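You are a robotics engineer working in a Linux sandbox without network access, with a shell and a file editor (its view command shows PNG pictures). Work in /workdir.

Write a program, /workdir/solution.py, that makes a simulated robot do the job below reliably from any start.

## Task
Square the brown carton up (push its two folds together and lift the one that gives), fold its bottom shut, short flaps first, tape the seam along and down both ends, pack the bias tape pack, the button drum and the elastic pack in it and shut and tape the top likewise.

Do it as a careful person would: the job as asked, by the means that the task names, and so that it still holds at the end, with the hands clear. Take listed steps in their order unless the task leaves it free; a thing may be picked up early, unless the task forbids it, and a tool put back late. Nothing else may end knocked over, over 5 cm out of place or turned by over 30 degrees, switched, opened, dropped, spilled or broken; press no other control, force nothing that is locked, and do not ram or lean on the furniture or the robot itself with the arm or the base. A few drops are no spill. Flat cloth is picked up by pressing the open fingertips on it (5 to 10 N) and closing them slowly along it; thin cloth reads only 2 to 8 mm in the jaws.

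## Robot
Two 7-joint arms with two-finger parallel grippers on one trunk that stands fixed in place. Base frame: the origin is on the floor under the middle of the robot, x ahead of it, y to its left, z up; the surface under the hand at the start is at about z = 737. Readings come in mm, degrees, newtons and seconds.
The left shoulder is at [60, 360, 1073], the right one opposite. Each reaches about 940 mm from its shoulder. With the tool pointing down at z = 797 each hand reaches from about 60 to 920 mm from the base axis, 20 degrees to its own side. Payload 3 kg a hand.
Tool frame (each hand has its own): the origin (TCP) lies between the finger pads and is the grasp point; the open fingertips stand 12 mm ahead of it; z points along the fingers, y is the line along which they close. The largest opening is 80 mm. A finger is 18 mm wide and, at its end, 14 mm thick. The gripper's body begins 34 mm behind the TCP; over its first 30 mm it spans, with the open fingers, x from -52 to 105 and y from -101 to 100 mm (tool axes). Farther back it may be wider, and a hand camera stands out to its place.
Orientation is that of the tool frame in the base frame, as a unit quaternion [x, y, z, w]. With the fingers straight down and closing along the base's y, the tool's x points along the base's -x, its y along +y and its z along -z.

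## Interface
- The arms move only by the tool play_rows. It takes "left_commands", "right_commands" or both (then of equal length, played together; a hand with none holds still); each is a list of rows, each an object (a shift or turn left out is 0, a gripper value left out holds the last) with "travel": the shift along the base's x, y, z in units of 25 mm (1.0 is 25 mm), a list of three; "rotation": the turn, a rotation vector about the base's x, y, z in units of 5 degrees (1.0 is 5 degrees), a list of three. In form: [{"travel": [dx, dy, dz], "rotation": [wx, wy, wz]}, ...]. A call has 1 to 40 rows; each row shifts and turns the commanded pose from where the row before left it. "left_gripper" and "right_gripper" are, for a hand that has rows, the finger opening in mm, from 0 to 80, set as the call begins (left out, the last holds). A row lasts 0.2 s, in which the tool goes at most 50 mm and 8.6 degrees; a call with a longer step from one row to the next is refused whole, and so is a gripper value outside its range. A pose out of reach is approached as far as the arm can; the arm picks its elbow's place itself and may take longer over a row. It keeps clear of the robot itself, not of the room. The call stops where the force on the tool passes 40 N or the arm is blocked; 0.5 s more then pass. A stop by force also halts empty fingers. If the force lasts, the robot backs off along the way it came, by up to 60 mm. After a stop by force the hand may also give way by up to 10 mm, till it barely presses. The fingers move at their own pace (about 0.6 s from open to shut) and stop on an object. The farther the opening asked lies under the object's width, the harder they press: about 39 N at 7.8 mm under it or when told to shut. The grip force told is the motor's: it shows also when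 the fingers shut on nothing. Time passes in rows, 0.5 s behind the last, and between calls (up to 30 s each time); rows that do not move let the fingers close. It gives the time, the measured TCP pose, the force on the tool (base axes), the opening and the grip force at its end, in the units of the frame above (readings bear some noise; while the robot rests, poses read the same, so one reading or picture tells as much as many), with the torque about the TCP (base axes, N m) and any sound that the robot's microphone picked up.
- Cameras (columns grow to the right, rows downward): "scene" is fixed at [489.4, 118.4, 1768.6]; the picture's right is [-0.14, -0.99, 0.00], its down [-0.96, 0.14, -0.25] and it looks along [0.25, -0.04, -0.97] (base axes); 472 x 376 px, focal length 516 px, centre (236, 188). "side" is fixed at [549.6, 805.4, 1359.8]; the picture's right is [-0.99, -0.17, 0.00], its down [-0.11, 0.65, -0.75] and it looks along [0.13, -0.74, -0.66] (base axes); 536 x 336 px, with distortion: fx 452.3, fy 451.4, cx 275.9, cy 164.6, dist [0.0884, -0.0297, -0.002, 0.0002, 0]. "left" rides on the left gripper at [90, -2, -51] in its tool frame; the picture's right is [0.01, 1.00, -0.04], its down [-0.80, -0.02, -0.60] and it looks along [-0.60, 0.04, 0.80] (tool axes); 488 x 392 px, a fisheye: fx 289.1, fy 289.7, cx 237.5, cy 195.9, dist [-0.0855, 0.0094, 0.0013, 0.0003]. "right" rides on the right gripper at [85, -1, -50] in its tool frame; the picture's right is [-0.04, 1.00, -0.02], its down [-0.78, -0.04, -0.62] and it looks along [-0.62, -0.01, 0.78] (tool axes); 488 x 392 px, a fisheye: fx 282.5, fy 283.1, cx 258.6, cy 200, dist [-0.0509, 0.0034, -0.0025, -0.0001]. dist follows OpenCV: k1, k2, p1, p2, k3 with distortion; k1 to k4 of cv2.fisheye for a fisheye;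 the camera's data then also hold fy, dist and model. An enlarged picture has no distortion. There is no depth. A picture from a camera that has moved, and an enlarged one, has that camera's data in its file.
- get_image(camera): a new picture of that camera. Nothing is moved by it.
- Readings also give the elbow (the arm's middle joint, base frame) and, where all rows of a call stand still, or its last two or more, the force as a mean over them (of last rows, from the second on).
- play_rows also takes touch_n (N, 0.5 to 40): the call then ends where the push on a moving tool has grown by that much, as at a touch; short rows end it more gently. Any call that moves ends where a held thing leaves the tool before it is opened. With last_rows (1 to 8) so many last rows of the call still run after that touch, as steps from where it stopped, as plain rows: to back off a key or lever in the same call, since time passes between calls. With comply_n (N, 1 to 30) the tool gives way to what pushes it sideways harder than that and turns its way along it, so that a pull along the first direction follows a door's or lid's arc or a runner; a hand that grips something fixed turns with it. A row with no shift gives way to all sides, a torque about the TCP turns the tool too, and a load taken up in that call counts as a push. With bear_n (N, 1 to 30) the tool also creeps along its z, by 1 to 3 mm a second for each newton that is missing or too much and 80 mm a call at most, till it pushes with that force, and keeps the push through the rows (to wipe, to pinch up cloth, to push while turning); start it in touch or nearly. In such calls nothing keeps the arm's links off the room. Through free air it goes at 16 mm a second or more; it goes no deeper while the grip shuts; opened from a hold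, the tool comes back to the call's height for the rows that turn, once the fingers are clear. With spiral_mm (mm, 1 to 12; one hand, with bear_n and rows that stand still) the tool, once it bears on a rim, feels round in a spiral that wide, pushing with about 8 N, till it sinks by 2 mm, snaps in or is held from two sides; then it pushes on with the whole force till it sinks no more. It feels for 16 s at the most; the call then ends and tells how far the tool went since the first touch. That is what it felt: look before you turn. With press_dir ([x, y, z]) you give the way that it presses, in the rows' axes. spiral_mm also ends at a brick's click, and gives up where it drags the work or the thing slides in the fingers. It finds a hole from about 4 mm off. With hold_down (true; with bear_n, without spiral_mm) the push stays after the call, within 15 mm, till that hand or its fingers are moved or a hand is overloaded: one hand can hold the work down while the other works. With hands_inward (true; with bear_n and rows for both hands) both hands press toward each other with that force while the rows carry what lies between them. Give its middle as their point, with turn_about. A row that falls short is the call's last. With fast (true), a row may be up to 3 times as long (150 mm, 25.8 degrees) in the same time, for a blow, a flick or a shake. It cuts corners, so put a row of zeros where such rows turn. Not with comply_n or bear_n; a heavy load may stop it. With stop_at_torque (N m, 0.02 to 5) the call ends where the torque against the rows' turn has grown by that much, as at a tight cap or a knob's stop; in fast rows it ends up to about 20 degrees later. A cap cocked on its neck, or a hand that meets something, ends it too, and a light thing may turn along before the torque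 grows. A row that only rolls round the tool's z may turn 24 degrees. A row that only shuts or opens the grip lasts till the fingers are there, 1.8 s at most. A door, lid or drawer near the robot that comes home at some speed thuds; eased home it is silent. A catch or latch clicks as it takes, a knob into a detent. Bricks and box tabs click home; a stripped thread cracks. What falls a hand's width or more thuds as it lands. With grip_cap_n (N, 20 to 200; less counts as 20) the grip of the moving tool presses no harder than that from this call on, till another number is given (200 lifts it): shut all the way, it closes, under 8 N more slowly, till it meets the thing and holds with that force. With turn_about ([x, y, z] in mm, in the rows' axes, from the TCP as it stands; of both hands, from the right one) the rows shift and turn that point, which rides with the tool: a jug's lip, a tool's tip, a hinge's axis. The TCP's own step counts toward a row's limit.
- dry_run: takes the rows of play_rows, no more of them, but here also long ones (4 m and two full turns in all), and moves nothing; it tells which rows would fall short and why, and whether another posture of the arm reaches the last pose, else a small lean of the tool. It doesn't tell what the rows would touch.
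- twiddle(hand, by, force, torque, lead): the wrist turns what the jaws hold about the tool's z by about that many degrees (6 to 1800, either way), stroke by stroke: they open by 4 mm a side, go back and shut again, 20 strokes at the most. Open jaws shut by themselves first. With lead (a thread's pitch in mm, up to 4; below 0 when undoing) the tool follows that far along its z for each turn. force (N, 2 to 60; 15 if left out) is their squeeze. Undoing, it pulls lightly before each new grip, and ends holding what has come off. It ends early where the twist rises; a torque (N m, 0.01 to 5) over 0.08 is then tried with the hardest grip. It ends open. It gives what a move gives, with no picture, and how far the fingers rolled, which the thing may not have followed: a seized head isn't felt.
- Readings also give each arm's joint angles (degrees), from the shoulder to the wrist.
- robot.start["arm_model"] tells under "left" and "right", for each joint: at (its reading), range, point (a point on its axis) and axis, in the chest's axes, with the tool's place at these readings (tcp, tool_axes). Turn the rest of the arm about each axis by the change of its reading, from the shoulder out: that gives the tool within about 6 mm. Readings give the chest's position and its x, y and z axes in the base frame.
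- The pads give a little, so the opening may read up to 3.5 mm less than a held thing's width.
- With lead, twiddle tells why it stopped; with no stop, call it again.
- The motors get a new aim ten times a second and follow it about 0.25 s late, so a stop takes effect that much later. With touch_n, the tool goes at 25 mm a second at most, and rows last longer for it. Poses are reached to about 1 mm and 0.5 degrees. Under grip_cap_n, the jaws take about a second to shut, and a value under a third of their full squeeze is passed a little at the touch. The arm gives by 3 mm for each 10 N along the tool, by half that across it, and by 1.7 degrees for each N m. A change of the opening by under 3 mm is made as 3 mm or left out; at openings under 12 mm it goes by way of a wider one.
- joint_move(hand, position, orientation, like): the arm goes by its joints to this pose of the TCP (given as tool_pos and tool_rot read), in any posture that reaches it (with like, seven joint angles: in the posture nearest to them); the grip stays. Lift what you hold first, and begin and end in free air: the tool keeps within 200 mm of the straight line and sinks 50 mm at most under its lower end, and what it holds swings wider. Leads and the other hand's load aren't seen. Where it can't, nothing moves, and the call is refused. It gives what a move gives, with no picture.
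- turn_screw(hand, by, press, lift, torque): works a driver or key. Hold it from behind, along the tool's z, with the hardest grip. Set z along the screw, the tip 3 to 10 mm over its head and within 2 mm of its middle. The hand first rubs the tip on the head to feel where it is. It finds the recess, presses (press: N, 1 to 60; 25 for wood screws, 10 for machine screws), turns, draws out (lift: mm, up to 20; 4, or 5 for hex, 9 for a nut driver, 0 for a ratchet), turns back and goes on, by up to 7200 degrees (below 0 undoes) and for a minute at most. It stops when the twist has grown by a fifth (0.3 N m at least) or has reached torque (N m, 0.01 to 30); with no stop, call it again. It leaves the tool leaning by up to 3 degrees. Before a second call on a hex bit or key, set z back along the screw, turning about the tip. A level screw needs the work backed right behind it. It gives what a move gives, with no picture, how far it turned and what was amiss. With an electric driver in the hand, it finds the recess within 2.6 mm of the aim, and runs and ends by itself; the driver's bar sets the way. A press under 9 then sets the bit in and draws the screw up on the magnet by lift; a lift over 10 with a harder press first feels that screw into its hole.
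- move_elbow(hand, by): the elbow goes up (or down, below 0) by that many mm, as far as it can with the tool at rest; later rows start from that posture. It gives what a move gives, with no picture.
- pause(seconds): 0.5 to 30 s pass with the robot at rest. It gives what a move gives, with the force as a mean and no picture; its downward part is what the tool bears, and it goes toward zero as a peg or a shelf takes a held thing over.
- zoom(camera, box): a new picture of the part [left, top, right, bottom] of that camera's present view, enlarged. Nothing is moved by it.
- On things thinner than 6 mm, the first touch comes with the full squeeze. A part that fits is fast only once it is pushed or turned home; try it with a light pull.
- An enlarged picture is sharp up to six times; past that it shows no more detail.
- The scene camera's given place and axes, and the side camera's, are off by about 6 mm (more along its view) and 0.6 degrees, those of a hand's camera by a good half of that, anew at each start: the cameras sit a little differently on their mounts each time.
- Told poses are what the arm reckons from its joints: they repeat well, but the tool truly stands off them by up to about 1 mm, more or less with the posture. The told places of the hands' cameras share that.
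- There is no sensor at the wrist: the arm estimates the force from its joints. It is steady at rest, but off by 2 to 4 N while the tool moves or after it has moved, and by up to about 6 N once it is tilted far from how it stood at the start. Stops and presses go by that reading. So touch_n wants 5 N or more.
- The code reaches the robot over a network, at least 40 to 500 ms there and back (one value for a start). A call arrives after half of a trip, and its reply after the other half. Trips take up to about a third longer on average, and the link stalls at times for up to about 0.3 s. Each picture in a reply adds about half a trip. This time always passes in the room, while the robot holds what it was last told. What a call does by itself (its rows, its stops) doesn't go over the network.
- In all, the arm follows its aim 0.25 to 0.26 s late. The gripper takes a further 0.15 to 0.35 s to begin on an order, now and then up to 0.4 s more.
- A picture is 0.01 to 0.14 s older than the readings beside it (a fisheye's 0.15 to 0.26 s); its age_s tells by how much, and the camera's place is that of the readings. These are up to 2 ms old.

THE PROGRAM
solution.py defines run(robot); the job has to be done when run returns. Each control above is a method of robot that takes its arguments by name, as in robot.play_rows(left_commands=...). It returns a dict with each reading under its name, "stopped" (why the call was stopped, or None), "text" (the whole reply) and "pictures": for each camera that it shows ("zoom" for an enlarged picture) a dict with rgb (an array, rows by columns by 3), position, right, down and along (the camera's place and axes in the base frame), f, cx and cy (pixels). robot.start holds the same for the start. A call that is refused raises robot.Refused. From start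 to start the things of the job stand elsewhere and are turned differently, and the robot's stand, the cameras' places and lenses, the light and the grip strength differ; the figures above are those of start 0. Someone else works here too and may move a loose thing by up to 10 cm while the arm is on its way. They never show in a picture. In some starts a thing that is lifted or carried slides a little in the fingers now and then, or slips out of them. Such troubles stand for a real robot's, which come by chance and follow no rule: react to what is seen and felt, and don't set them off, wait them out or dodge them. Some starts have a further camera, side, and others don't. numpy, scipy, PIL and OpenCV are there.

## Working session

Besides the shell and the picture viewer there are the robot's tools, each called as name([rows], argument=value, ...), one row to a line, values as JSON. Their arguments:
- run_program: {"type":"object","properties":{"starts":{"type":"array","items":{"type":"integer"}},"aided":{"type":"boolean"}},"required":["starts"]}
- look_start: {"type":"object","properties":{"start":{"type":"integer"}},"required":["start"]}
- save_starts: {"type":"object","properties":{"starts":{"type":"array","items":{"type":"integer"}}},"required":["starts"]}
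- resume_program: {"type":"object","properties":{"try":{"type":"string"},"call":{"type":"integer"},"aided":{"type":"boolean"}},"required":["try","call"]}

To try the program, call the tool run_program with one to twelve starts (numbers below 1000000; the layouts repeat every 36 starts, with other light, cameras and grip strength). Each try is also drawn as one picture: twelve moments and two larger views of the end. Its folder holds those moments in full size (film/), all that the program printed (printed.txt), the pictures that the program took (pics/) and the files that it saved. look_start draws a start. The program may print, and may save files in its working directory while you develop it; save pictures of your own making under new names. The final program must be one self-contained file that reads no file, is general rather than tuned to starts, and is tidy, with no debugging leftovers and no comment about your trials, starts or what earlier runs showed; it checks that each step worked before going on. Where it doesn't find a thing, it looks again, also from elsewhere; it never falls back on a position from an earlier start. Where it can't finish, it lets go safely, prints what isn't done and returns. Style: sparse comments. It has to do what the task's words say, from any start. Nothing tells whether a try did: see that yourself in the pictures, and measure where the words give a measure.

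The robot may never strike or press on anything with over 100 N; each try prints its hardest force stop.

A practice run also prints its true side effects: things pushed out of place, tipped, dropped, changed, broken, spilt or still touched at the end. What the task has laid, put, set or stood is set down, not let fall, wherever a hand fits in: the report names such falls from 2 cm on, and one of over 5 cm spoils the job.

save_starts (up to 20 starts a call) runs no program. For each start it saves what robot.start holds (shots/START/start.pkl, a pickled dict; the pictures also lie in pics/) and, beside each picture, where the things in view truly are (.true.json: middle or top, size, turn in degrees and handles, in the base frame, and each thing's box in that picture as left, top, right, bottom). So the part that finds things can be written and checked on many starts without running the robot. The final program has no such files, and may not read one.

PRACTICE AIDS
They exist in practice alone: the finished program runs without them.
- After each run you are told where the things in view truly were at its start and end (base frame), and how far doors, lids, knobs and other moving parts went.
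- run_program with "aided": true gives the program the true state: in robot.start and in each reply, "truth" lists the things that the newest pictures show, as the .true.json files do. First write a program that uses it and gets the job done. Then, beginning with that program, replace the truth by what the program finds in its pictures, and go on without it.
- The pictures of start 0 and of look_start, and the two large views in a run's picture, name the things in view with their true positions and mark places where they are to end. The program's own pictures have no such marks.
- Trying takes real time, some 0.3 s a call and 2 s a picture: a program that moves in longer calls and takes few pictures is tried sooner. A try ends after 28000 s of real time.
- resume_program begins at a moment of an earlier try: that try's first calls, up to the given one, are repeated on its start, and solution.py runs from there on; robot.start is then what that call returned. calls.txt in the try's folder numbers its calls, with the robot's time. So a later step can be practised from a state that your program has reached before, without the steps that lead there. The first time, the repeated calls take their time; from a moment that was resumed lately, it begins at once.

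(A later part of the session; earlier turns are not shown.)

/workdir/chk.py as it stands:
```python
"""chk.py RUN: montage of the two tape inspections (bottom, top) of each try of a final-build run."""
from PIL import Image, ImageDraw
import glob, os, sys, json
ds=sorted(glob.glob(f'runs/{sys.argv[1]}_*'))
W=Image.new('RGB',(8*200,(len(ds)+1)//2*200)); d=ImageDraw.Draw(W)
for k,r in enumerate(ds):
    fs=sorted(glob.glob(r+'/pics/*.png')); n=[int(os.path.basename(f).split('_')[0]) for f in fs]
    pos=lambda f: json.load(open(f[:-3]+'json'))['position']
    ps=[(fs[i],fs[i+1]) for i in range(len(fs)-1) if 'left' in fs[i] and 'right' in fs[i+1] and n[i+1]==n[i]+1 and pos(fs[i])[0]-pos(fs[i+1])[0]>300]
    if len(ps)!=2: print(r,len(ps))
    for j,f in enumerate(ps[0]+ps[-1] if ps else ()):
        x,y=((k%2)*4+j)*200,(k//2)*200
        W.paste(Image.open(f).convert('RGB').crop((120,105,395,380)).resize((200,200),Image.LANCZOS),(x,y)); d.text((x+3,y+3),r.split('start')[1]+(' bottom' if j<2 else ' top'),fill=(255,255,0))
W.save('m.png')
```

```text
truly, parts that move: brown carton left bottom flap turns from 90 (shut) to 0 (open) degrees: 0 at the start, 0 to 99.6 on the way, 89.7 at the end; brown carton front bottom flap turns from 90 (shut) to 0 (open) degrees: 0 at the start, 0 to 90.3 on the way, 90 at the end; brown carton back bottom flap turns from 90 (shut) to 0 (open) degrees: 0 at the start, -0.4 to 90.3 on the way, 90 at the end; brown carton right bottom flap turns from 90 (shut) to 0 (open) degrees: -0 at the start, -0 to 90.8 on the way, 89.7 at the end; brown carton left wall turns from 90 (shut) to 0 (open) degrees: 2 at the start, 2 to 90.1 on the way, 87.8 at the end; brown carton right wall turns from 90 (shut) to 0 (open) degrees: 2 at the start,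 2 to 90.1 on the way, 87.8 at the end; brown carton back wall turns from 90 (shut) to 0 (open) degrees: 178 at the start, 89.9 to 178 on the way, 92.2 at the end; brown carton back top flap turns from 90 (shut) to 0 (open) degrees: 0 at the start, -90 to 90.3 on the way, 90.2 at the end
Taping stopped: stopped in row 1 (right hand): the force on the tool passed its limit at 40 N (the readings are from after the stop); the commanded pose is now the measured one
The carton is packed and taped.

start 215: the program ran to its end; ended at 754 s after 380 calls; force stops 0; side effects: none; picture: runs/111_start215/film.png
truly, at the start (base frame, mm): bias tape pack middle [593.0, -146.0, 774.0], turned -47.0 degrees; brown carton inside top [537.0, 236.0, 826.0], turned -130.0 degrees; button drum middle [655.0, -81.0, 776.0], turned -161.0 degrees; elastic pack middle [696.0, -181.0, 773.0], turned 86.0 degrees; order board middle [629.0, -144.0, 753.0], turned -161.0 degrees; small yellow t-shirt middle [639.0, -408.0, 799.0], its own corners (two of the hem, then the upper outer ends) [[663.0, -483.0, 769.0], [637.0, -415.0, 769.0], [723.0, -336.0, 769.0], [578.0, -480.0, 769.0]], the middle of its top edge [641.0, -320.0, 773.0], 20% lying open; brown carton left bottom flap middle [529.0, 289.0, 756.0], turned to 0.0 degrees (shut 90.0, open 0.0); red tape gun middle [650.0, 494.0, 777.0], turned 16.0 degrees; dark willow basket middle [649.0, -408.0, 785.0], turned 14.0 degrees; brown carton front bottom flap middle [503.0, 264.0, 750.0], turned to 0.0 degrees (shut 90.0, open 0.0); brown carton left wall middle [593.0, 234.0, 756.0], turned to 2.0 degrees (shut 90.0, open 0.0); brown carton back top flap middle [542.0, 35.0, 759.0], turned to 0.0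 degrees (shut 90.0, open 0.0); brown carton right top flap middle [516.0, 11.0, 752.0], turned to -0.0 degrees (shut 90.0, open 0.0); brown carton left top flap middle [658.0, 179.0, 756.0], turned to 0.0 degrees (shut 90.0, open 0.0); brown carton front top flap middle [638.0, 149.0, 750.0], turned to 0.0 degrees (shut 90.0, open 0.0); brown carton back bottom flap middle [406.0, 150.0, 759.0], turned to 0.0 degrees (shut 90.0, open 0.0)
truly, at the end (base frame, mm): brown carton middle [404.0, -43.0, 800.0], turned -167.0 degrees; bias tape pack middle [386.0, 10.0, 767.0], turned 104.0 degrees; brown carton inside top [387.0, 32.0, 756.0], turned -167.0 degrees; button drum middle [372.0, 74.0, 769.0], turned 35.0 degrees; elastic pack middle [388.0, 12.0, 797.0], turned -76.0 degrees; brown carton right top flap middle [311.0, 16.0, 847.0], turned to 89.9 degrees (shut 90.0, open 0.0); brown carton left top flap middle [456.0, 46.0, 847.0], turned to 89.9 degrees (shut 90.0, open 0.0); brown carton front top flap middle [395.0, -6.0, 851.0], turned to 90.2 degrees (shut 90.0, open 0.0); brown carton back top flap middle [372.0, 68.0, 851.0], turned to 90.2 degrees (shut 90.0, open 0.0); brown carton right wall middle [275.0, 6.0, 800.0], turned to 87.5 degrees (shut 90.0, open 0.0); brown carton left wall middle [493.0, 56.0, 800.0], turned to 87.5 degrees (shut 90.0, open 0.0); brown carton back wall middle [363.0, 105.0, 800.0], turned to 92.5 degrees (shut 90.0, open 0.0); brown carton left bottom flap middle [456.0, 46.0, 753.0], turned to 89.7 degrees (shut 90.0, open 0.0); brown carton front bottom flap middle [395.0, -6.0, 750.0], turned to 90.0 degrees (shut 90.0, open 0.0); brown carton back bottom flap middle [372.0, 68.0, 750.0], turned to 90.0 degrees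 (shut 90.0, open 0.0); order board middle [629.0, -144.0, 753.0], turned -161.0 degrees
truly, parts that move: brown carton left bottom flap turns from 90 (shut) to 0 (open) degrees: 0 at the start, 0 to 99.6 on the way, 89.7 at the end; brown carton front bottom flap turns from 90 (shut) to 0 (open) degrees: 0 at the start, 0 to 90.3 on the way, 90 at the end; brown carton left wall turns from 90 (shut) to 0 (open) degrees: 2 at the start, 2 to 91 on the way, 87.5 at the end; brown carton back top flap turns from 90 (shut) to 0 (open) degrees: 0 at the start, -92.6 to 90.3 on the way, 90.2 at the end; brown carton right top flap turns from 90 (shut) to 0 (open) degrees: -0 at the start, -0 to 99.7 on the way, 89.9 at the end; brown carton left top flap turns from 90 (shut) to 0 (open) degrees: 0 at the start, 0 to 90.4 on the way, 89.9 at the end; brown carton front top flap turns from 90 (shut) to 0 (open) degrees: 0 at the start, -3.1 to 90.3 on the way, 90.2 at the end; brown carton back bottom flap turns from 90 (shut) to 0 (open) degrees: 0 at the start, -0.4 to 90.3 on the way, 90 at the end
The carton is packed and taped.

start 216: the program ran to its end; ended at 747 s after 374 calls; force stops 0; side effects: none; picture: runs/111_start216/film.png
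truly, at the start (base frame, mm): brown carton middle [676.0, 270.0, 739.0], turned -92.0 degrees; bias tape pack middle [707.0, -217.0, 765.0], turned -46.0 degrees; brown carton inside top [631.0, 272.0, 816.0], turned -92.0 degrees; button drum middle [677.0, -121.0, 766.0], turned -99.0 degrees; elastic pack middle [766.0, -140.0, 764.0], turned 176.0 degrees; order board middle [725.0, -175.0, 743.0], turned -99.0 degrees; brown carton left bottom flap middle [592.0, 309.0, 745.0], turned to 0.0 degrees (shut 90.0, open 0.0); brown carton front bottom flap middle [587.0, 274.0, 739.0], turned to 0.0 degrees (shut 90.0, open 0.0); brown carton back bottom flap middle [581.0, 124.0, 748.0], turned to 0.0 degrees (shut 90.0, open 0.0); brown carton left wall middle [677.0, 305.0, 745.0], turned to 2.0 degrees (shut 90.0, open 0.0); brown carton right bottom flap middle [583.0, 89.0, 741.0], turned to -0.0 degrees (shut 90.0, open 0.0); brown carton right wall middle [668.0, 85.0, 741.0], turned to 2.0 degrees (shut 90.0, open 0.0); small yellow t-shirt middle [645.0, -415.0, 790.0], its own corners (two of the hem, then the upper outer ends) [[634.0, -493.0, 760.0], [640.0, -421.0, 760.0], [752.0, -387.0, 760.0], [559.0, -453.0, 760.0]], the middle of its top edge [685.0, -337.0, 764.0], 20% lying open; brown carton back wall middle [669.0, 120.0, 748.0], turned to 178.0 degrees (shut 90.0, open 0.0); brown carton right top flap middle [753.0, 81.0, 741.0], turned to -0.0 degrees (shut 90.0, open 0.0); dark willow basket middle [654.0, -420.0, 777.0], turned -12.0 degrees
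truly, at the end (base frame, mm): brown carton middle [459.0, -6.0, 790.0], turned -166.0 degrees; bias tape pack middle [437.0, 48.0, 757.0], turned 105.0 degrees; button drum middle [425.0, 113.0, 757.0], turned 96.0 degrees; elastic pack middle [438.0, 51.0, 787.0], turned -76.0 degrees; brown carton left top flap middle [509.0, 84.0, 836.0], turned to 89.8 degrees (shut 90.0, open 0.0); brown carton right top flap middle [365.0, 52.0, 836.0], turned to 89.8 degrees (shut 90.0, open 0.0); brown carton back top flap middle [425.0, 105.0, 840.0], turned to 90.1 degrees (shut 90.0, open 0.0); brown carton front top flap middle [450.0, 31.0, 840.0], turned to 90.1 degrees (shut 90.0, open 0.0); brown carton left wall middle [546.0, 95.0, 790.0], turned to 87.5 degrees (shut 90.0, open 0.0); brown carton right wall middle [329.0, 41.0, 790.0], turned to 87.5 degrees (shut 90.0, open 0.0); brown carton back wall middle [416.0, 142.0, 789.0], turned to 92.5 degrees (shut 90.0, open 0.0); brown carton left bottom flap middle [509.0, 84.0, 743.0], turned to 89.7 degrees (shut 90.0, open 0.0); brown carton back bottom flap middle [425.0, 105.0, 739.0], turned to 90.0 degrees (shut 90.0, open 0.0); brown carton front bottom flap middle [450.0, 31.0, 739.0], turned to 90.0 degrees (shut 90.0, open 0.0)
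truly, parts that move: brown carton left bottom flap turns from 90 (shut) to 0 (open) degrees: 0 at the start, 0 to 99.5 on the way, 89.7 at the end; brown carton front bottom flap turns from 90 (shut) to 0 (open) degrees: 0 at the start, -0.1 to 90.3 on the way, 90 at the end; brown carton back bottom flap turns from 90 (shut) to 0 (open) degrees: 0 at the start, -0.6 to 90.3 on the way, 90 at the end; brown carton left wall turns from 90 (shut) to 0 (open) degrees: 2 at the start, 2 to 90.8 on the way, 87.5 at the end; brown carton right bottom flap turns from 90 (shut) to 0 (open) degrees: -0 at the start, -0 to 90 on the way, 89.7 at the end; brown carton right wall turns from 90 (shut) to 0 (open) degrees: 2 at the start, 2 to 90.8 on the way, 87.5 at the end; brown carton back wall turns from 90 (shut) to 0 (open) degrees: 178 at the start, 89.2 to 178 on the way, 92.5 at the end; brown carton right top flap turns from 90 (shut) to 0 (open) degrees: -0 at the start, -0 to 99.9 on the way, 89.8 at the end
The carton is packed and taped.

start 217: the program ran to its end; ended at 842 s after 433 calls; force stops 0; side effects: none; picture: runs/111_start217/film.png
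truly, at the start (base frame, mm): brown carton middle [611.0, 144.0, 749.0], turned -97.0 degrees; bias tape pack middle [610.0, -323.0, 774.0], turned -122.0 degrees; brown carton inside top [567.0, 149.0, 825.0], turned -97.0 degrees; button drum middle [553.0, -251.0, 775.0], turned 112.0 degrees; elastic pack middle [667.0, -256.0, 773.0], turned 54.0 degrees; brown carton left wall middle [615.0, 178.0, 755.0], turned to 2.0 degrees (shut 90.0, open 0.0); order board middle [614.0, -286.0, 753.0], turned -92.0 degrees; brown carton left top flap middle [700.0, 169.0, 755.0], turned to 0.0 degrees (shut 90.0, open 0.0); brown carton left bottom flap middle [531.0, 188.0, 755.0], turned to 0.0 degrees (shut 90.0, open 0.0); brown carton front top flap middle [700.0, 133.0, 749.0], turned to 0.0 degrees (shut 90.0, open 0.0); brown carton front bottom flap middle [523.0, 154.0, 749.0], turned to 0.0 degrees (shut 90.0, open 0.0); brown carton back wall middle [594.0, -5.0, 758.0], turned to 178.0 degrees (shut 90.0, open 0.0); carton leaflet middle [874.0, 40.0, 880.0], turned -100.0 degrees; brown carton right bottom flap middle [506.0, -31.0, 751.0], turned to -0.0 degrees (shut 90.0, open 0.0); brown carton back top flap middle [683.0, -15.0, 758.0], turned to 0.0 degrees (shut 90.0, open 0.0); red tape gun middle [578.0, 400.0, 776.0], turned 20.0 degrees
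truly, at the end (base frame, mm): brown carton middle [410.0, -41.0, 799.0], turned -166.0 degrees; bias tape pack middle [390.0, 23.0, 766.0], turned 100.0 degrees; brown carton inside top [392.0, 34.0, 755.0], turned -166.0 degrees; button drum middle [375.0, 88.0, 775.0], turned 9.0 degrees; elastic pack middle [397.0, 15.0, 796.0], turned -76.0 degrees; brown carton left top flap middle [461.0, 49.0, 846.0], turned to 89.9 degrees (shut 90.0, open 0.0); brown carton right top flap middle [317.0, 17.0, 846.0], turned to 89.9 degrees (shut 90.0, open 0.0); brown carton back top flap middle [376.0, 70.0, 850.0], turned to 90.2 degrees (shut 90.0, open 0.0); brown carton front top flap middle [401.0, -4.0, 850.0], turned to 90.2 degrees (shut 90.0, open 0.0); brown carton left wall middle [497.0, 60.0, 799.0], turned to 87.4 degrees (shut 90.0, open 0.0); brown carton right wall middle [280.0, 6.0, 799.0], turned to 87.4 degrees (shut 90.0, open 0.0); brown carton back wall middle [367.0, 107.0, 799.0], turned to 92.6 degrees (shut 90.0, open 0.0); brown carton left bottom flap middle [461.0, 49.0, 752.0], turned to 89.7 degrees (shut 90.0, open 0.0); brown carton back bottom flap middle [376.0, 70.0, 749.0], turned to 90.0 degrees (shut 90.0, open 0.0); brown carton front bottom flap middle [401.0, -4.0, 749.0], turned to 90.0 degrees (shut 90.0, open 0.0); red tape gun middle [579.0, 400.0, 776.0], turned 20.0 degrees
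truly, parts that move: brown carton left wall turns from 90 (shut) to 0 (open) degrees: 2 at the start, 2 to 90.3 on the way, 87.4 at the end; brown carton left top flap turns from 90 (shut) to 0 (open) degrees: 0 at the start, 0 to 90.4 on the way, 89.9 at the end; brown carton left bottom flap turns from 90 (shut) to 0 (open) degrees: 0 at the start, 0 to 99.5 on the way, 89.7 at the end; brown carton front top flap turns from 90 (shut) to 0 (open) degrees: 0 at the start, -2.3 to 90.3 on the way, 90.2 at the end; brown carton front bottom flap turns from 90 (shut) to 0 (open) degrees: 0 at the start, -0.5 to 90.3 on the way, 90 at the end; brown carton back wall turns from 90 (shut) to 0 (open) degrees: 178 at the start, 89.7 to 178 on the way, 92.6 at the end; brown carton right bottom flap turns from 90 (shut) to 0 (open) degrees: -0 at the start, -0 to 90.4 on the way, 89.7 at the end; brown carton back top flap turns from 90 (shut) to 0 (open) degrees: 0 at the start, -67.9 to 90.3 on the way, 90.2 at the end
Packing the bias tape pack stopped: the hand met something above the bias tape pack
Packing the button drum stopped: stopped in row 8 (right hand): the held thing left the tool; the commanded pose is now the measured one
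Packing the elastic pack stopped: stopped in row 6 (right hand): the held thing left the tool; the commanded pose is now the measured one
The carton is packed and taped.

start 218: the program ran to its end; ended at 791 s after 388 calls; force stops 0; side effects: none; picture: runs/111_start218/film.png
truly, at the start (base frame, mm): bias tape pack middle [686.0, -218.0, 756.0], turned -125.0 degrees; brown carton inside top [672.0, 257.0, 809.0], turned -178.0 degrees; button drum middle [629.0, -138.0, 757.0], turned -90.0 degrees; elastic pack middle [716.0, -143.0, 755.0], turned -170.0 degrees; order board middle [679.0, -182.0, 736.0], turned -90.0 degrees; brown carton back bottom flap middle [520.0, 295.0, 741.0], turned to 0.0 degrees (shut 90.0, open 0.0); brown carton front bottom flap middle [670.0, 301.0, 732.0], turned to 0.0 degrees (shut 90.0, open 0.0); brown carton left bottom flap middle [705.0, 299.0, 739.0], turned to 0.0 degrees (shut 90.0, open 0.0); brown carton back wall middle [524.0, 206.0, 741.0], turned to 178.0 degrees (shut 90.0, open 0.0); small yellow t-shirt middle [721.0, -423.0, 783.0], its own corners (two of the hem, then the upper outer ends) [[725.0, -503.0, 752.0], [717.0, -431.0, 752.0], [819.0, -374.0, 752.0], [644.0, -478.0, 752.0]], the middle of its top edge [744.0, -339.0, 756.0], 21% lying open; brown carton left wall middle [708.0, 214.0, 739.0], turned to 2.0 degrees (shut 90.0, open 0.0); red tape gun middle [684.0, 476.0, 759.0], turned 23.0 degrees; dark willow basket middle [730.0, -427.0, 769.0], turned 0.0 degrees; brown carton back top flap middle [527.0, 118.0, 741.0], turned to 0.0 degrees (shut 90.0, open 0.0); brown carton left top flap middle [712.0, 129.0, 739.0], turned to 0.0 degrees (shut 90.0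, open 0.0); brown carton front top flap middle [677.0, 124.0, 732.0], turned to 0.0 degrees (shut 90.0, open 0.0)
truly, at the end (base frame, mm): brown carton middle [408.0, -20.0, 783.0], turned -166.0 degrees; bias tape pack middle [395.0, 33.0, 748.0], turned 104.0 degrees; brown carton inside top [390.0, 54.0, 738.0], turned -166.0 degrees; button drum middle [377.0, 95.0, 749.0], turned 105.0 degrees; elastic pack middle [391.0, 34.0, 775.0], turned -77.0 degrees; brown carton right top flap middle [315.0, 38.0, 829.0], turned to 89.9 degrees (shut 90.0, open 0.0); brown carton left top flap middle [459.0, 69.0, 829.0], turned to 89.9 degrees (shut 90.0, open 0.0); brown carton back top flap middle [375.0, 90.0, 833.0], turned to 90.2 degrees (shut 90.0, open 0.0); brown carton front top flap middle [399.0, 17.0, 833.0], turned to 90.3 degrees (shut 90.0, open 0.0); brown carton right wall middle [278.0, 27.0, 783.0], turned to 87.5 degrees (shut 90.0, open 0.0); brown carton left wall middle [496.0, 80.0, 783.0], turned to 87.5 degrees (shut 90.0, open 0.0); brown carton back wall middle [366.0, 127.0, 783.0], turned to 92.5 degrees (shut 90.0, open 0.0); brown carton left bottom flap middle [459.0, 69.0, 736.0], turned to 89.7 degrees (shut 90.0, open 0.0); brown carton back bottom flap middle [375.0, 90.0, 732.0], turned to 90.0 degrees (shut 90.0, open 0.0); brown carton front bottom flap middle [399.0, 17.0, 732.0], turned to 90.0 degrees (shut 90.0, open 0.0)
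truly, parts that move: brown carton back bottom flap turns from 90 (shut) to 0 (open) degrees: 0 at the start, 0 to 90.3 on the way, 90 at the end; brown carton front bottom flap turns from 90 (shut) to 0 (open) degrees: 0 at the start, 0 to 90.3 on the way, 90 at the end; brown carton left bottom flap turns from 90 (shut) to 0 (open) degrees: 0 at the start, 0 to 99.7 on the way, 89.7 at the end; brown carton back wall turns from 90 (shut) to 0 (open) degrees: 178 at the start, 90.2 to 178 on the way, 92.5 at the end; brown carton left wall turns from 90 (shut) to 0 (open) degrees: 2 at the start, 2 to 89.8 on the way, 87.5 at the end; brown carton back top flap turns from 90 (shut) to 0 (open) degrees: 0 at the start, -91.2 to 90.3 on the way, 90.2 at the end; brown carton left top flap turns from 90 (shut) to 0 (open) degrees: 0 at the start, 0 to 90.8 on the way, 89.9 at the end; brown carton front top flap turns from 90 (shut) to 0 (open) degrees: 0 at the start, -3 to 90.3 on the way, 90.3 at the end
The carton is packed and taped.

start 219: the program ran to its end; ended at 838 s after 423 calls; force stops 0; side effects: none; picture: runs/111_start219/film.png
truly, at the start (base frame, mm): bias tape pack middle [705.0, -201.0, 770.0], turned -10.0 degrees; brown carton inside top [659.0, 294.0, 821.0], turned -105.0 degrees; button drum middle [659.0, -107.0, 769.0], turned 107.0 degrees; elastic pack middle [749.0, -135.0, 769.0], turned -45.0 degrees; brown carton left bottom flap middle [630.0, 339.0, 751.0], turned to 0.0 degrees (shut 90.0, open 0.0); brown carton front bottom flap middle [617.0, 306.0, 745.0], turned to 0.0 degrees (shut 90.0, open 0.0); order board middle [714.0, -169.0, 749.0], turned -86.0 degrees; brown carton back bottom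 flap middle [577.0, 161.0, 754.0], turned to 0.0 degrees (shut 90.0, open 0.0); brown carton left wall middle [712.0, 316.0, 751.0], turned to 2.0 degrees (shut 90.0, open 0.0); brown carton right bottom flap middle [572.0, 127.0, 747.0], turned to -0.0 degrees (shut 90.0, open 0.0); brown carton right wall middle [654.0, 104.0, 747.0], turned to 2.0 degrees (shut 90.0, open 0.0); brown carton back wall middle [663.0, 138.0, 754.0], turned to 178.0 degrees (shut 90.0, open 0.0); small yellow t-shirt middle [703.0, -389.0, 795.0], its own corners (two of the hem, then the upper outer ends) [[705.0, -468.0, 764.0], [699.0, -396.0, 764.0], [804.0, -344.0, 764.0], [624.0, -441.0, 764.0]], the middle of its top edge [730.0, -306.0, 768.0], 20% lying open; brown carton left top flap middle [794.0, 294.0, 751.0], turned to 0.0 degrees (shut 90.0, open 0.0); brown carton back top flap middle [749.0, 115.0, 754.0], turned to 0.0 degrees (shut 90.0, open 0.0)
truly, at the end (base frame, mm): brown carton middle [445.0, -12.0, 795.0], turned -166.0 degrees; bias tape pack middle [427.0, 37.0, 762.0], turned 105.0 degrees; brown carton inside top [426.0, 62.0, 751.0], turned -166.0 degrees; elastic pack middle [426.0, 40.0, 792.0], turned 103.0 degrees; brown carton left top flap middle [495.0, 78.0, 842.0], turned to 89.9 degrees (shut 90.0, open 0.0); brown carton right top flap middle [351.0, 45.0, 842.0], turned to 89.9 degrees (shut 90.0, open 0.0); brown carton back top flap middle [411.0, 98.0, 846.0], turned to 90.2 degrees (shut 90.0, open 0.0); brown carton front top flap middle [436.0, 25.0, 846.0], turned to 90.2 degrees (shut 90.0, open 0.0); brown carton left wall middle [532.0, 89.0, 795.0], turned to 87.5 degrees (shut 90.0, open 0.0); brown carton right wall middle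 [315.0, 34.0, 795.0], turned to 87.5 degrees (shut 90.0, open 0.0); brown carton back wall middle [401.0, 135.0, 795.0], turned to 92.5 degrees (shut 90.0, open 0.0); brown carton left bottom flap middle [495.0, 78.0, 748.0], turned to 89.7 degrees (shut 90.0, open 0.0); brown carton back bottom flap middle [411.0, 98.0, 745.0], turned to 90.0 degrees (shut 90.0, open 0.0); brown carton front bottom flap middle [436.0, 25.0, 745.0], turned to 90.0 degrees (shut 90.0, open 0.0)
truly, parts that move: brown carton left bottom flap turns from 90 (shut) to 0 (open) degrees: 0 at the start, 0 to 99.9 on the way, 89.7 at the end; brown carton front bottom flap turns from 90 (shut) to 0 (open) degrees: 0 at the start, 0 to 90.3 on the way, 90 at the end; brown carton back bottom flap turns from 90 (shut) to 0 (open) degrees: 0 at the start, 0 to 90.3 on the way, 90 at the end; brown carton left wall turns from 90 (shut) to 0 (open) degrees: 2 at the start, 2 to 90.3 on the way, 87.5 at the end; brown carton right bottom flap turns from 90 (shut) to 0 (open) degrees: -0 at the start, -0 to 90.4 on the way, 89.7 at the end; brown carton right wall turns from 90 (shut) to 0 (open) degrees: 2 at the start, 2 to 90.3 on the way, 87.5 at the end; brown carton back wall turns from 90 (shut) to 0 (open) degrees: 178 at the start, 89.7 to 178 on the way, 92.5 at the end; brown carton left top flap turns from 90 (shut) to 0 (open) degrees: 0 at the start, 0 to 90.9 on the way, 89.9 at the end
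Taping stopped: stopped in row 8 (left hand): the held thing left the tool; the commanded pose is now the measured one
Packing the elastic pack stopped: stopped in row 8 (right hand): the held thing left the tool; the commanded pose is now the measured one
The carton is packed and taped.

start 220: the program ran to its end; ended at 803 s after 398 calls; force stops 0; side effects: none; picture: runs/111_start220/film.png
truly, at the start (base frame, mm): brown carton middle [579.0, 228.0, 738.0], turned -94.0 degrees; bias tape pack middle [488.0, -190.0, 762.0], turned -108.0 degrees; brown carton inside top [535.0, 231.0, 814.0], turned -94.0 degrees; button drum middle [576.0, -132.0, 762.0], turned 177.0 degrees; elastic pack middle [565.0, -238.0, 761.0], turned -109.0 degrees; order board middle [527.0, -178.0, 741.0], turned 177.0 degrees; brown carton left bottom flap middle [497.0, 269.0, 744.0], turned to 0.0 degrees (shut 90.0, open 0.0); brown carton left wall middle [582.0, 263.0, 744.0], turned to 2.0 degrees (shut 90.0, open 0.0); brown carton front bottom flap middle [490.0, 235.0, 738.0], turned to 0.0 degrees (shut 90.0, open 0.0); small yellow t-shirt middle [578.0, -444.0, 788.0], its own corners (two of the hem, then the upper outer ends) [[585.0, -523.0, 758.0], [575.0, -451.0, 758.0], [676.0, -393.0, 757.0], [503.0, -500.0, 757.0]], the middle of its top edge [600.0, -359.0, 761.0], 21% lying open; brown carton left top flap middle [666.0, 257.0, 744.0], turned to 0.0 degrees (shut 90.0, open 0.0); brown carton front top flap middle [668.0, 221.0, 738.0], turned to 0.0 degrees (shut 90.0, open 0.0); brown carton back bottom flap middle [479.0, 85.0, 747.0], turned to 0.0 degrees (shut 90.0, open 0.0); dark willow basket middle [588.0, -447.0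, 774.0], turned 1.0 degrees; brown carton back wall middle [568.0, 79.0, 747.0], turned to 178.0 degrees (shut 90.0, open 0.0); brown carton right bottom flap middle [481.0, 50.0, 740.0], turned to -0.0 degrees (shut 90.0, open 0.0)
truly, at the end (base frame, mm): brown carton middle [405.0, -18.0, 788.0], turned -166.0 degrees; bias tape pack middle [391.0, 34.0, 754.0], turned 103.0 degrees; brown carton inside top [387.0, 57.0, 744.0], turned -166.0 degrees; button drum middle [377.0, 97.0, 755.0], turned 9.0 degrees; elastic pack middle [390.0, 38.0, 783.0], turned 103.0 degrees; brown carton left top flap middle [456.0, 72.0, 835.0], turned to 89.9 degrees (shut 90.0, open 0.0); brown carton right top flap middle [312.0, 40.0, 835.0], turned to 89.9 degrees (shut 90.0, open 0.0); brown carton front top flap middle [396.0, 19.0, 839.0], turned to 90.2 degrees (shut 90.0, open 0.0); brown carton back top flap middle [372.0, 93.0, 839.0], turned to 90.2 degrees (shut 90.0, open 0.0); brown carton left wall middle [493.0, 82.0, 788.0], turned to 87.5 degrees (shut 90.0, open 0.0); brown carton right wall middle [275.0, 30.0, 788.0], turned to 87.5 degrees (shut 90.0, open 0.0); brown carton back wall middle [363.0, 130.0, 788.0], turned to 92.5 degrees (shut 90.0, open 0.0); brown carton left bottom flap middle [456.0, 72.0, 741.0], turned to 89.7 degrees (shut 90.0, open 0.0); brown carton front bottom flap middle [396.0, 19.0, 738.0], turned to 90.0 degrees (shut 90.0, open 0.0); brown carton back bottom flap middle [372.0, 93.0, 738.0], turned to 90.0 degrees (shut 90.0, open 0.0); order board middle [527.0, -178.0, 741.0], turned 177.0 degrees
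truly, parts that move: brown carton left bottom flap turns from 90 (shut) to 0 (open) degrees: 0 at the start, 0 to 99.5 on the way, 89.7 at the end; brown carton left wall turns from 90 (shut) to 0 (open) degrees: 2 at the start, 2 to 91.1 on the way, 87.5 at the end; brown carton front bottom flap turns from 90 (shut) to 0 (open) degrees: 0 at the start, 0 to 90.3 on the way, 90 at the end; brown carton left top flap turns from 90 (shut) to 0 (open) degrees: 0 at the start, 0 to 90.2 on the way, 89.9 at the end; brown carton front top flap turns from 90 (shut) to 0 (open) degrees: 0 at the start, -3.1 to 90.3 on the way, 90.2 at the end; brown carton back bottom flap turns from 90 (shut) to 0 (open) degrees: 0 at the start, 0 to 90.3 on the way, 90 at the end; brown carton back wall turns from 90 (shut) to 0 (open) degrees: 178 at the start, 88.9 to 178 on the way, 92.5 at the end; brown carton right bottom flap turns from 90 (shut) to 0 (open) degrees: -0 at the start, -0 to 90.4 on the way, 89.7 at the end
Packing the bias tape pack stopped: the fingers missed the bias tape pack
The carton is packed and taped.

start 221: the program ran to its end; ended at 772 s after 379 calls; force stops 0; side effects: none; picture: runs/111_start221/film.png
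truly, at the start (base frame, mm): brown carton middle [665.0, 221.0, 743.0], turned -74.0 degrees; bias tape pack middle [756.0, -217.0, 767.0], turned -15.0 degrees; brown carton inside top [622.0, 208.0, 819.0], turned -74.0 degrees; button drum middle [733.0, -135.0, 766.0], turned -81.0 degrees; elastic pack middle [833.0, -148.0, 766.0], turned 102.0 degrees; brown carton left bottom flap middle [574.0, 231.0, 749.0], turned to 0.0 degrees (shut 90.0, open 0.0); brown carton front bottom flap middle [580.0, 196.0, 743.0], turned to 0.0 degrees (shut 90.0, open 0.0); brown carton left wall middle [655.0, 254.0, 749.0], turned to 2.0 degrees (shut 90.0, open 0.0); brown carton back bottom flap middle [621.0, 52.0, 752.0], turned to 0.0 degrees (shut 90.0, open 0.0); brown carton left top flap middle [737.0, 278.0, 749.0], turned to 0.0 degrees (shut 90.0, open 0.0); order board middle [777.0, -177.0, 746.0], turned -89.0 degrees; brown carton front top flap middle [750.0, 245.0, 743.0], turned to 0.0 degrees (shut 90.0, open 0.0); brown carton back wall middle [706.0, 76.0, 752.0], turned to 178.0 degrees (shut 90.0, open 0.0)
truly, at the end (base frame, mm): brown carton middle [463.0, -1.0, 793.0], turned -166.0 degrees; bias tape pack middle [446.0, 47.0, 760.0], turned 104.0 degrees; brown carton inside top [445.0, 73.0, 749.0], turned -166.0 degrees; button drum middle [432.0, 112.0, 759.0], turned 113.0 degrees; elastic pack middle [450.0, 51.0, 791.0], turned -77.0 degrees; brown carton right top flap middle [370.0, 57.0, 840.0], turned to 89.8 degrees (shut 90.0, open 0.0); brown carton left top flap middle [514.0, 88.0, 840.0], turned to 89.8 degrees (shut 90.0, open 0.0); brown carton front top flap middle [454.0, 36.0, 844.0], turned to 90.1 degrees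 (shut 90.0, open 0.0); brown carton back top flap middle [430.0, 109.0, 844.0], turned to 90.1 degrees (shut 90.0, open 0.0); brown carton right wall middle [334.0, 46.0, 793.0], turned to 87.5 degrees (shut 90.0, open 0.0); brown carton left wall middle [551.0, 99.0, 793.0], turned to 87.5 degrees (shut 90.0, open 0.0); brown carton back wall middle [421.0, 146.0, 793.0], turned to 92.5 degrees (shut 90.0, open 0.0); brown carton left bottom flap middle [514.0, 88.0, 746.0], turned to 89.7 degrees (shut 90.0, open 0.0); brown carton front bottom flap middle [454.0, 36.0, 743.0], turned to 90.0 degrees (shut 90.0, open 0.0); brown carton back bottom flap middle [430.0, 109.0, 743.0], turned to 90.0 degrees (shut 90.0, open 0.0)
truly, parts that move: brown carton left bottom flap turns from 90 (shut) to 0 (open) degrees: 0 at the start, 0 to 99.5 on the way, 89.7 at the end; brown carton front bottom flap turns from 90 (shut) to 0 (open) degrees: 0 at the start, -0.3 to 90.3 on the way, 90 at the end; brown carton left wall turns from 90 (shut) to 0 (open) degrees: 2 at the start, 2 to 90.7 on the way, 87.5 at the end; brown carton back bottom flap turns from 90 (shut) to 0 (open) degrees: 0 at the start, 0 to 90.3 on the way, 90 at the end; brown carton left top flap turns from 90 (shut) to 0 (open) degrees: 0 at the start, 0 to 90.3 on the way, 89.8 at the end; brown carton front top flap turns from 90 (shut) to 0 (open) degrees: 0 at the start, -2.5 to 90.1 on the way, 90.1 at the end; brown carton back wall turns from 90 (shut) to 0 (open) degrees: 178 at the start, 89.3 to 178 on the way, 92.5 at the end; brown carton back top flap turns from 90 (shut) to 0 (open) degrees: 0 at the start, -92.1 to 90.3 on the way, 90.1 at the end
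The carton is packed and taped.

start 222: the program ran to its end; ended at 818 s after 397 calls; force stops 0; side effects: none; picture: runs/111_start222/film.png
truly, at the start (base frame, mm): brown carton middle [647.0, 207.0, 750.0], turned -95.0 degrees; bias tape pack middle [655.0, -208.0, 774.0], turned -60.0 degrees; brown carton inside top [603.0, 210.0, 827.0], turned -95.0 degrees; button drum middle [608.0, -113.0, 776.0], turned -100.0 degrees; elastic pack middle [717.0, -121.0, 773.0], turned -16.0 degrees; brown carton left bottom flap middle [565.0, 248.0, 756.0], turned to 0.0 degrees (shut 90.0, open 0.0); brown carton front bottom flap middle [559.0, 214.0, 750.0], turned to 0.0 degrees (shut 90.0, open 0.0); small yellow t-shirt middle [670.0, -428.0, 801.0], its own corners (two of the hem, then the upper outer ends) [[660.0, -507.0, 771.0], [665.0, -435.0, 771.0], [777.0, -399.0, 771.0], [585.0, -467.0, 771.0]], the middle of its top edge [710.0, -350.0, 774.0], 21% lying open; order board middle [650.0, -166.0, 754.0], turned -100.0 degrees; brown carton left wall middle [650.0, 242.0, 756.0], turned to 2.0 degrees (shut 90.0, open 0.0); brown carton back bottom flap middle [547.0, 64.0, 759.0], turned to 0.0 degrees (shut 90.0, open 0.0); dark willow basket middle [679.0, -433.0, 788.0], turned -11.0 degrees; brown carton right bottom flap middle [548.0, 29.0, 752.0], turned to -0.0 degrees (shut 90.0, open 0.0); brown carton back wall middle [635.0, 57.0, 759.0], turned to 178.0 degrees (shut 90.0, open 0.0); brown carton left top flap middle [735.0, 235.0, 756.0], turned to 0.0 degrees (shut 90.0, open 0.0); brown carton front top flap middle [736.0, 200.0, 750.0], turned to 0.0 degrees (shut 90.0, open 0.0)
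truly, at the end (base frame, mm): brown carton middle [410.0, -19.0, 800.0], turned -165.0 degrees; bias tape pack middle [389.0, 34.0, 766.0], turned 106.0 degrees; brown carton inside top [391.0, 56.0, 756.0], turned -165.0 degrees; button drum middle [373.0, 96.0, 768.0], turned 95.0 degrees; elastic pack middle [391.0, 35.0, 792.0], turned 104.0 degrees; brown carton right top flap middle [316.0, 37.0, 847.0], turned to 90.0 degrees (shut 90.0, open 0.0); brown carton left top flap middle [459.0, 72.0, 847.0], turned to 89.9 degrees (shut 90.0, open 0.0); brown carton front top flap middle [400.0, 18.0, 851.0], turned to 90.3 degrees (shut 90.0, open 0.0); brown carton back top flap middle [374.0, 91.0, 851.0], turned to 90.2 degrees (shut 90.0, open 0.0); brown carton right wall middle [279.0, 26.0, 800.0], turned to 87.5 degrees (shut 90.0, open 0.0); brown carton left wall middle [495.0, 84.0, 800.0], turned to 87.5 degrees (shut 90.0, open 0.0); brown carton back wall middle [365.0, 128.0, 800.0], turned to 92.5 degrees (shut 90.0, open 0.0); brown carton left bottom flap middle [459.0, 72.0, 754.0], turned to 89.7 degrees (shut 90.0, open 0.0); brown carton front bottom flap middle [400.0, 18.0, 750.0], turned to 90.0 degrees (shut 90.0, open 0.0); brown carton back bottom flap middle [374.0, 91.0, 750.0], turned to 90.0 degrees (shut 90.0, open 0.0)
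truly, parts that move: brown carton left bottom flap turns from 90 (shut) to 0 (open) degrees: 0 at the start, 0 to 99.5 on the way, 89.7 at the end; brown carton front bottom flap turns from 90 (shut) to 0 (open) degrees: 0 at the start, -0.1 to 90.3 on the way, 90 at the end; brown carton left wall turns from 90 (shut) to 0 (open) degrees: 2 at the start, 2 to 90.3 on the way, 87.5 at the end; brown carton back bottom flap turns from 90 (shut) to 0 (open) degrees: 0 at the start, 0 to 90.3 on the way, 90 at the end; brown carton right bottom flap turns from 90 (shut) to 0 (open) degrees: -0 at the start, -0 to 90.8 on the way, 89.7 at the end; brown carton back wall turns from 90 (shut) to 0 (open) degrees: 178 at the start, 89.7 to 178 on the way, 92.5 at the end; brown carton left top flap turns from 90 (shut) to 0 (open) degrees: 0 at the start, 0 to 90.6 on the way, 89.9 at the end; brown carton front top flap turns from 90 (shut) to 0 (open) degrees: 0 at the start, -3.1 to 90.3 on the way, 90.3 at the end
Packing the elastic pack stopped: stopped in row 5 (right hand): the held thing left the tool; the commanded pose is now the measured one
The carton is packed and taped.

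start 223: the program ran to its end; ended at 767 s after 376 calls; force stops 0; side effects: none; picture: runs/111_start223/film.png
truly, at the start (base frame, mm): brown carton middle [715.0, 242.0, 738.0], turned -105.0 degrees; bias tape pack middle [730.0, -165.0, 763.0], turned 12.0 degrees; brown carton inside top [672.0, 253.0, 815.0], turned -105.0 degrees; button drum middle [716.0, -83.0, 763.0], turned -112.0 degrees; elastic pack middle [792.0, -106.0, 762.0], turned 138.0 degrees; brown carton left bottom flap middle [642.0, 297.0, 745.0], turned to 0.0 degrees (shut 90.0, open 0.0); brown carton front bottom flap middle [629.0, 264.0, 738.0], turned to 0.0 degrees (shut 90.0, open 0.0); order board middle [747.0, -138.0, 742.0], turned -112.0 degrees; brown carton back bottom flap middle [591.0, 120.0, 747.0], turned to 0.0 degrees (shut 90.0, open 0.0); small yellow t-shirt middle [775.0, -384.0, 789.0], its own corners (two of the hem, then the upper outer ends) [[777.0, -463.0, 759.0], [770.0, -391.0, 759.0], [874.0, -338.0, 759.0], [696.0, -437.0, 759.0]], the middle of its top edge [800.0, -301.0, 763.0], 21% lying open; brown carton right bottom flap middle [586.0, 85.0, 741.0], turned to -0.0 degrees (shut 90.0, open 0.0); brown carton left wall middle [724.0, 276.0, 745.0], turned to 2.0 degrees (shut 90.0, open 0.0)
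truly, at the end (base frame, mm): brown carton middle [473.0, 1.0, 789.0], turned -166.0 degrees; bias tape pack middle [452.0, 54.0, 755.0], turned 104.0 degrees; brown carton inside top [454.0, 75.0, 744.0], turned -166.0 degrees; button drum middle [437.0, 116.0, 755.0], turned -8.0 degrees; elastic pack middle [452.0, 56.0, 784.0], turned -76.0 degrees; brown carton right top flap middle [379.0, 58.0, 836.0], turned to 89.9 degrees (shut 90.0, open 0.0); brown carton left top flap middle [523.0, 91.0, 836.0], turned to 89.9 degrees (shut 90.0, open 0.0); brown carton front top flap middle [463.0, 38.0, 839.0], turned to 90.2 degrees (shut 90.0, open 0.0); brown carton back top flap middle [439.0, 111.0, 839.0], turned to 90.2 degrees (shut 90.0, open 0.0); brown carton right wall middle [342.0, 47.0, 789.0], turned to 87.4 degrees (shut 90.0, open 0.0); brown carton left wall middle [559.0, 101.0, 789.0], turned to 87.4 degrees (shut 90.0, open 0.0); brown carton back wall middle [429.0, 148.0, 789.0], turned to 92.6 degrees (shut 90.0, open 0.0); brown carton left bottom flap middle [523.0, 91.0, 742.0], turned to 89.7 degrees (shut 90.0, open 0.0); brown carton front bottom flap middle [463.0, 38.0, 738.0], turned to 90.0 degrees (shut 90.0, open 0.0); brown carton back bottom flap middle [439.0, 111.0, 738.0], turned to 90.0 degrees (shut 90.0, open 0.0)
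truly, parts that move: brown carton left bottom flap turns from 90 (shut) to 0 (open) degrees: 0 at the start, 0 to 99.6 on the way, 89.7 at the end; brown carton front bottom flap turns from 90 (shut) to 0 (open) degrees: 0 at the start, 0 to 90.3 on the way, 90 at the end; brown carton back bottom flap turns from 90 (shut) to 0 (open) degrees: 0 at the start, 0 to 90.3 on the way, 90 at the end; brown carton right bottom flap turns from 90 (shut) to 0 (open) degrees: -0 at the start, -0 to 90.1 on the way, 89.7 at the end; brown carton left wall turns from 90 (shut) to 0 (open) degrees: 2 at the start, 2 to 91.2 on the way, 87.4 at the end; brown carton right wall turns from 90 (shut) to 0 (open) degrees: 2 at the start, 2 to 91.2 on the way, 87.4 at the end; brown carton back wall turns from 90 (shut) to 0 (open) degrees: 178 at the start, 88.8 to 178 on the way, 92.6 at the end; brown carton back top flap turns from 90 (shut) to 0 (open) degrees: 0 at the start, -91 to 90.3 on the way, 90.2 at the end
The carton is packed and taped.
```

```bash
cd /workdir && python3 chk.py 111 && cp m.png m2.png && for s in 212 219; do ls runs/111_start$s/pics | grep png | tail -26 | tr '\n' ' ' | sed 's/.png//g'; echo; ls runs/111_start$s/film | tail -5 | tr '\n' ' '; echo; done
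```

```text
247_right 250_right 255_right 269_left 270_right 273_right 277_right 287_left 288_right 291_right 295_right 309_left 310_right 313_right 318_right 332_left 333_right 371_left 376_left 385_left 389_left 397_left 409_left 428_left 440_left 441_right 
07_359s.png 08_498s.png 09_687s.png 10_764s.png 11_857s.png 
276_right 280_right 296_left 297_right 300_right 304_right 318_left 319_right 322_right 326_right 337_left 338_right 341_right 344_right 348_right 362_left 363_right 402_left 406_left 416_left 420_left 427_left 439_left 458_left 471_left 472_right 
07_345s.png 08_481s.png 09_665s.png 10_739s.png 11_838s.png 
```

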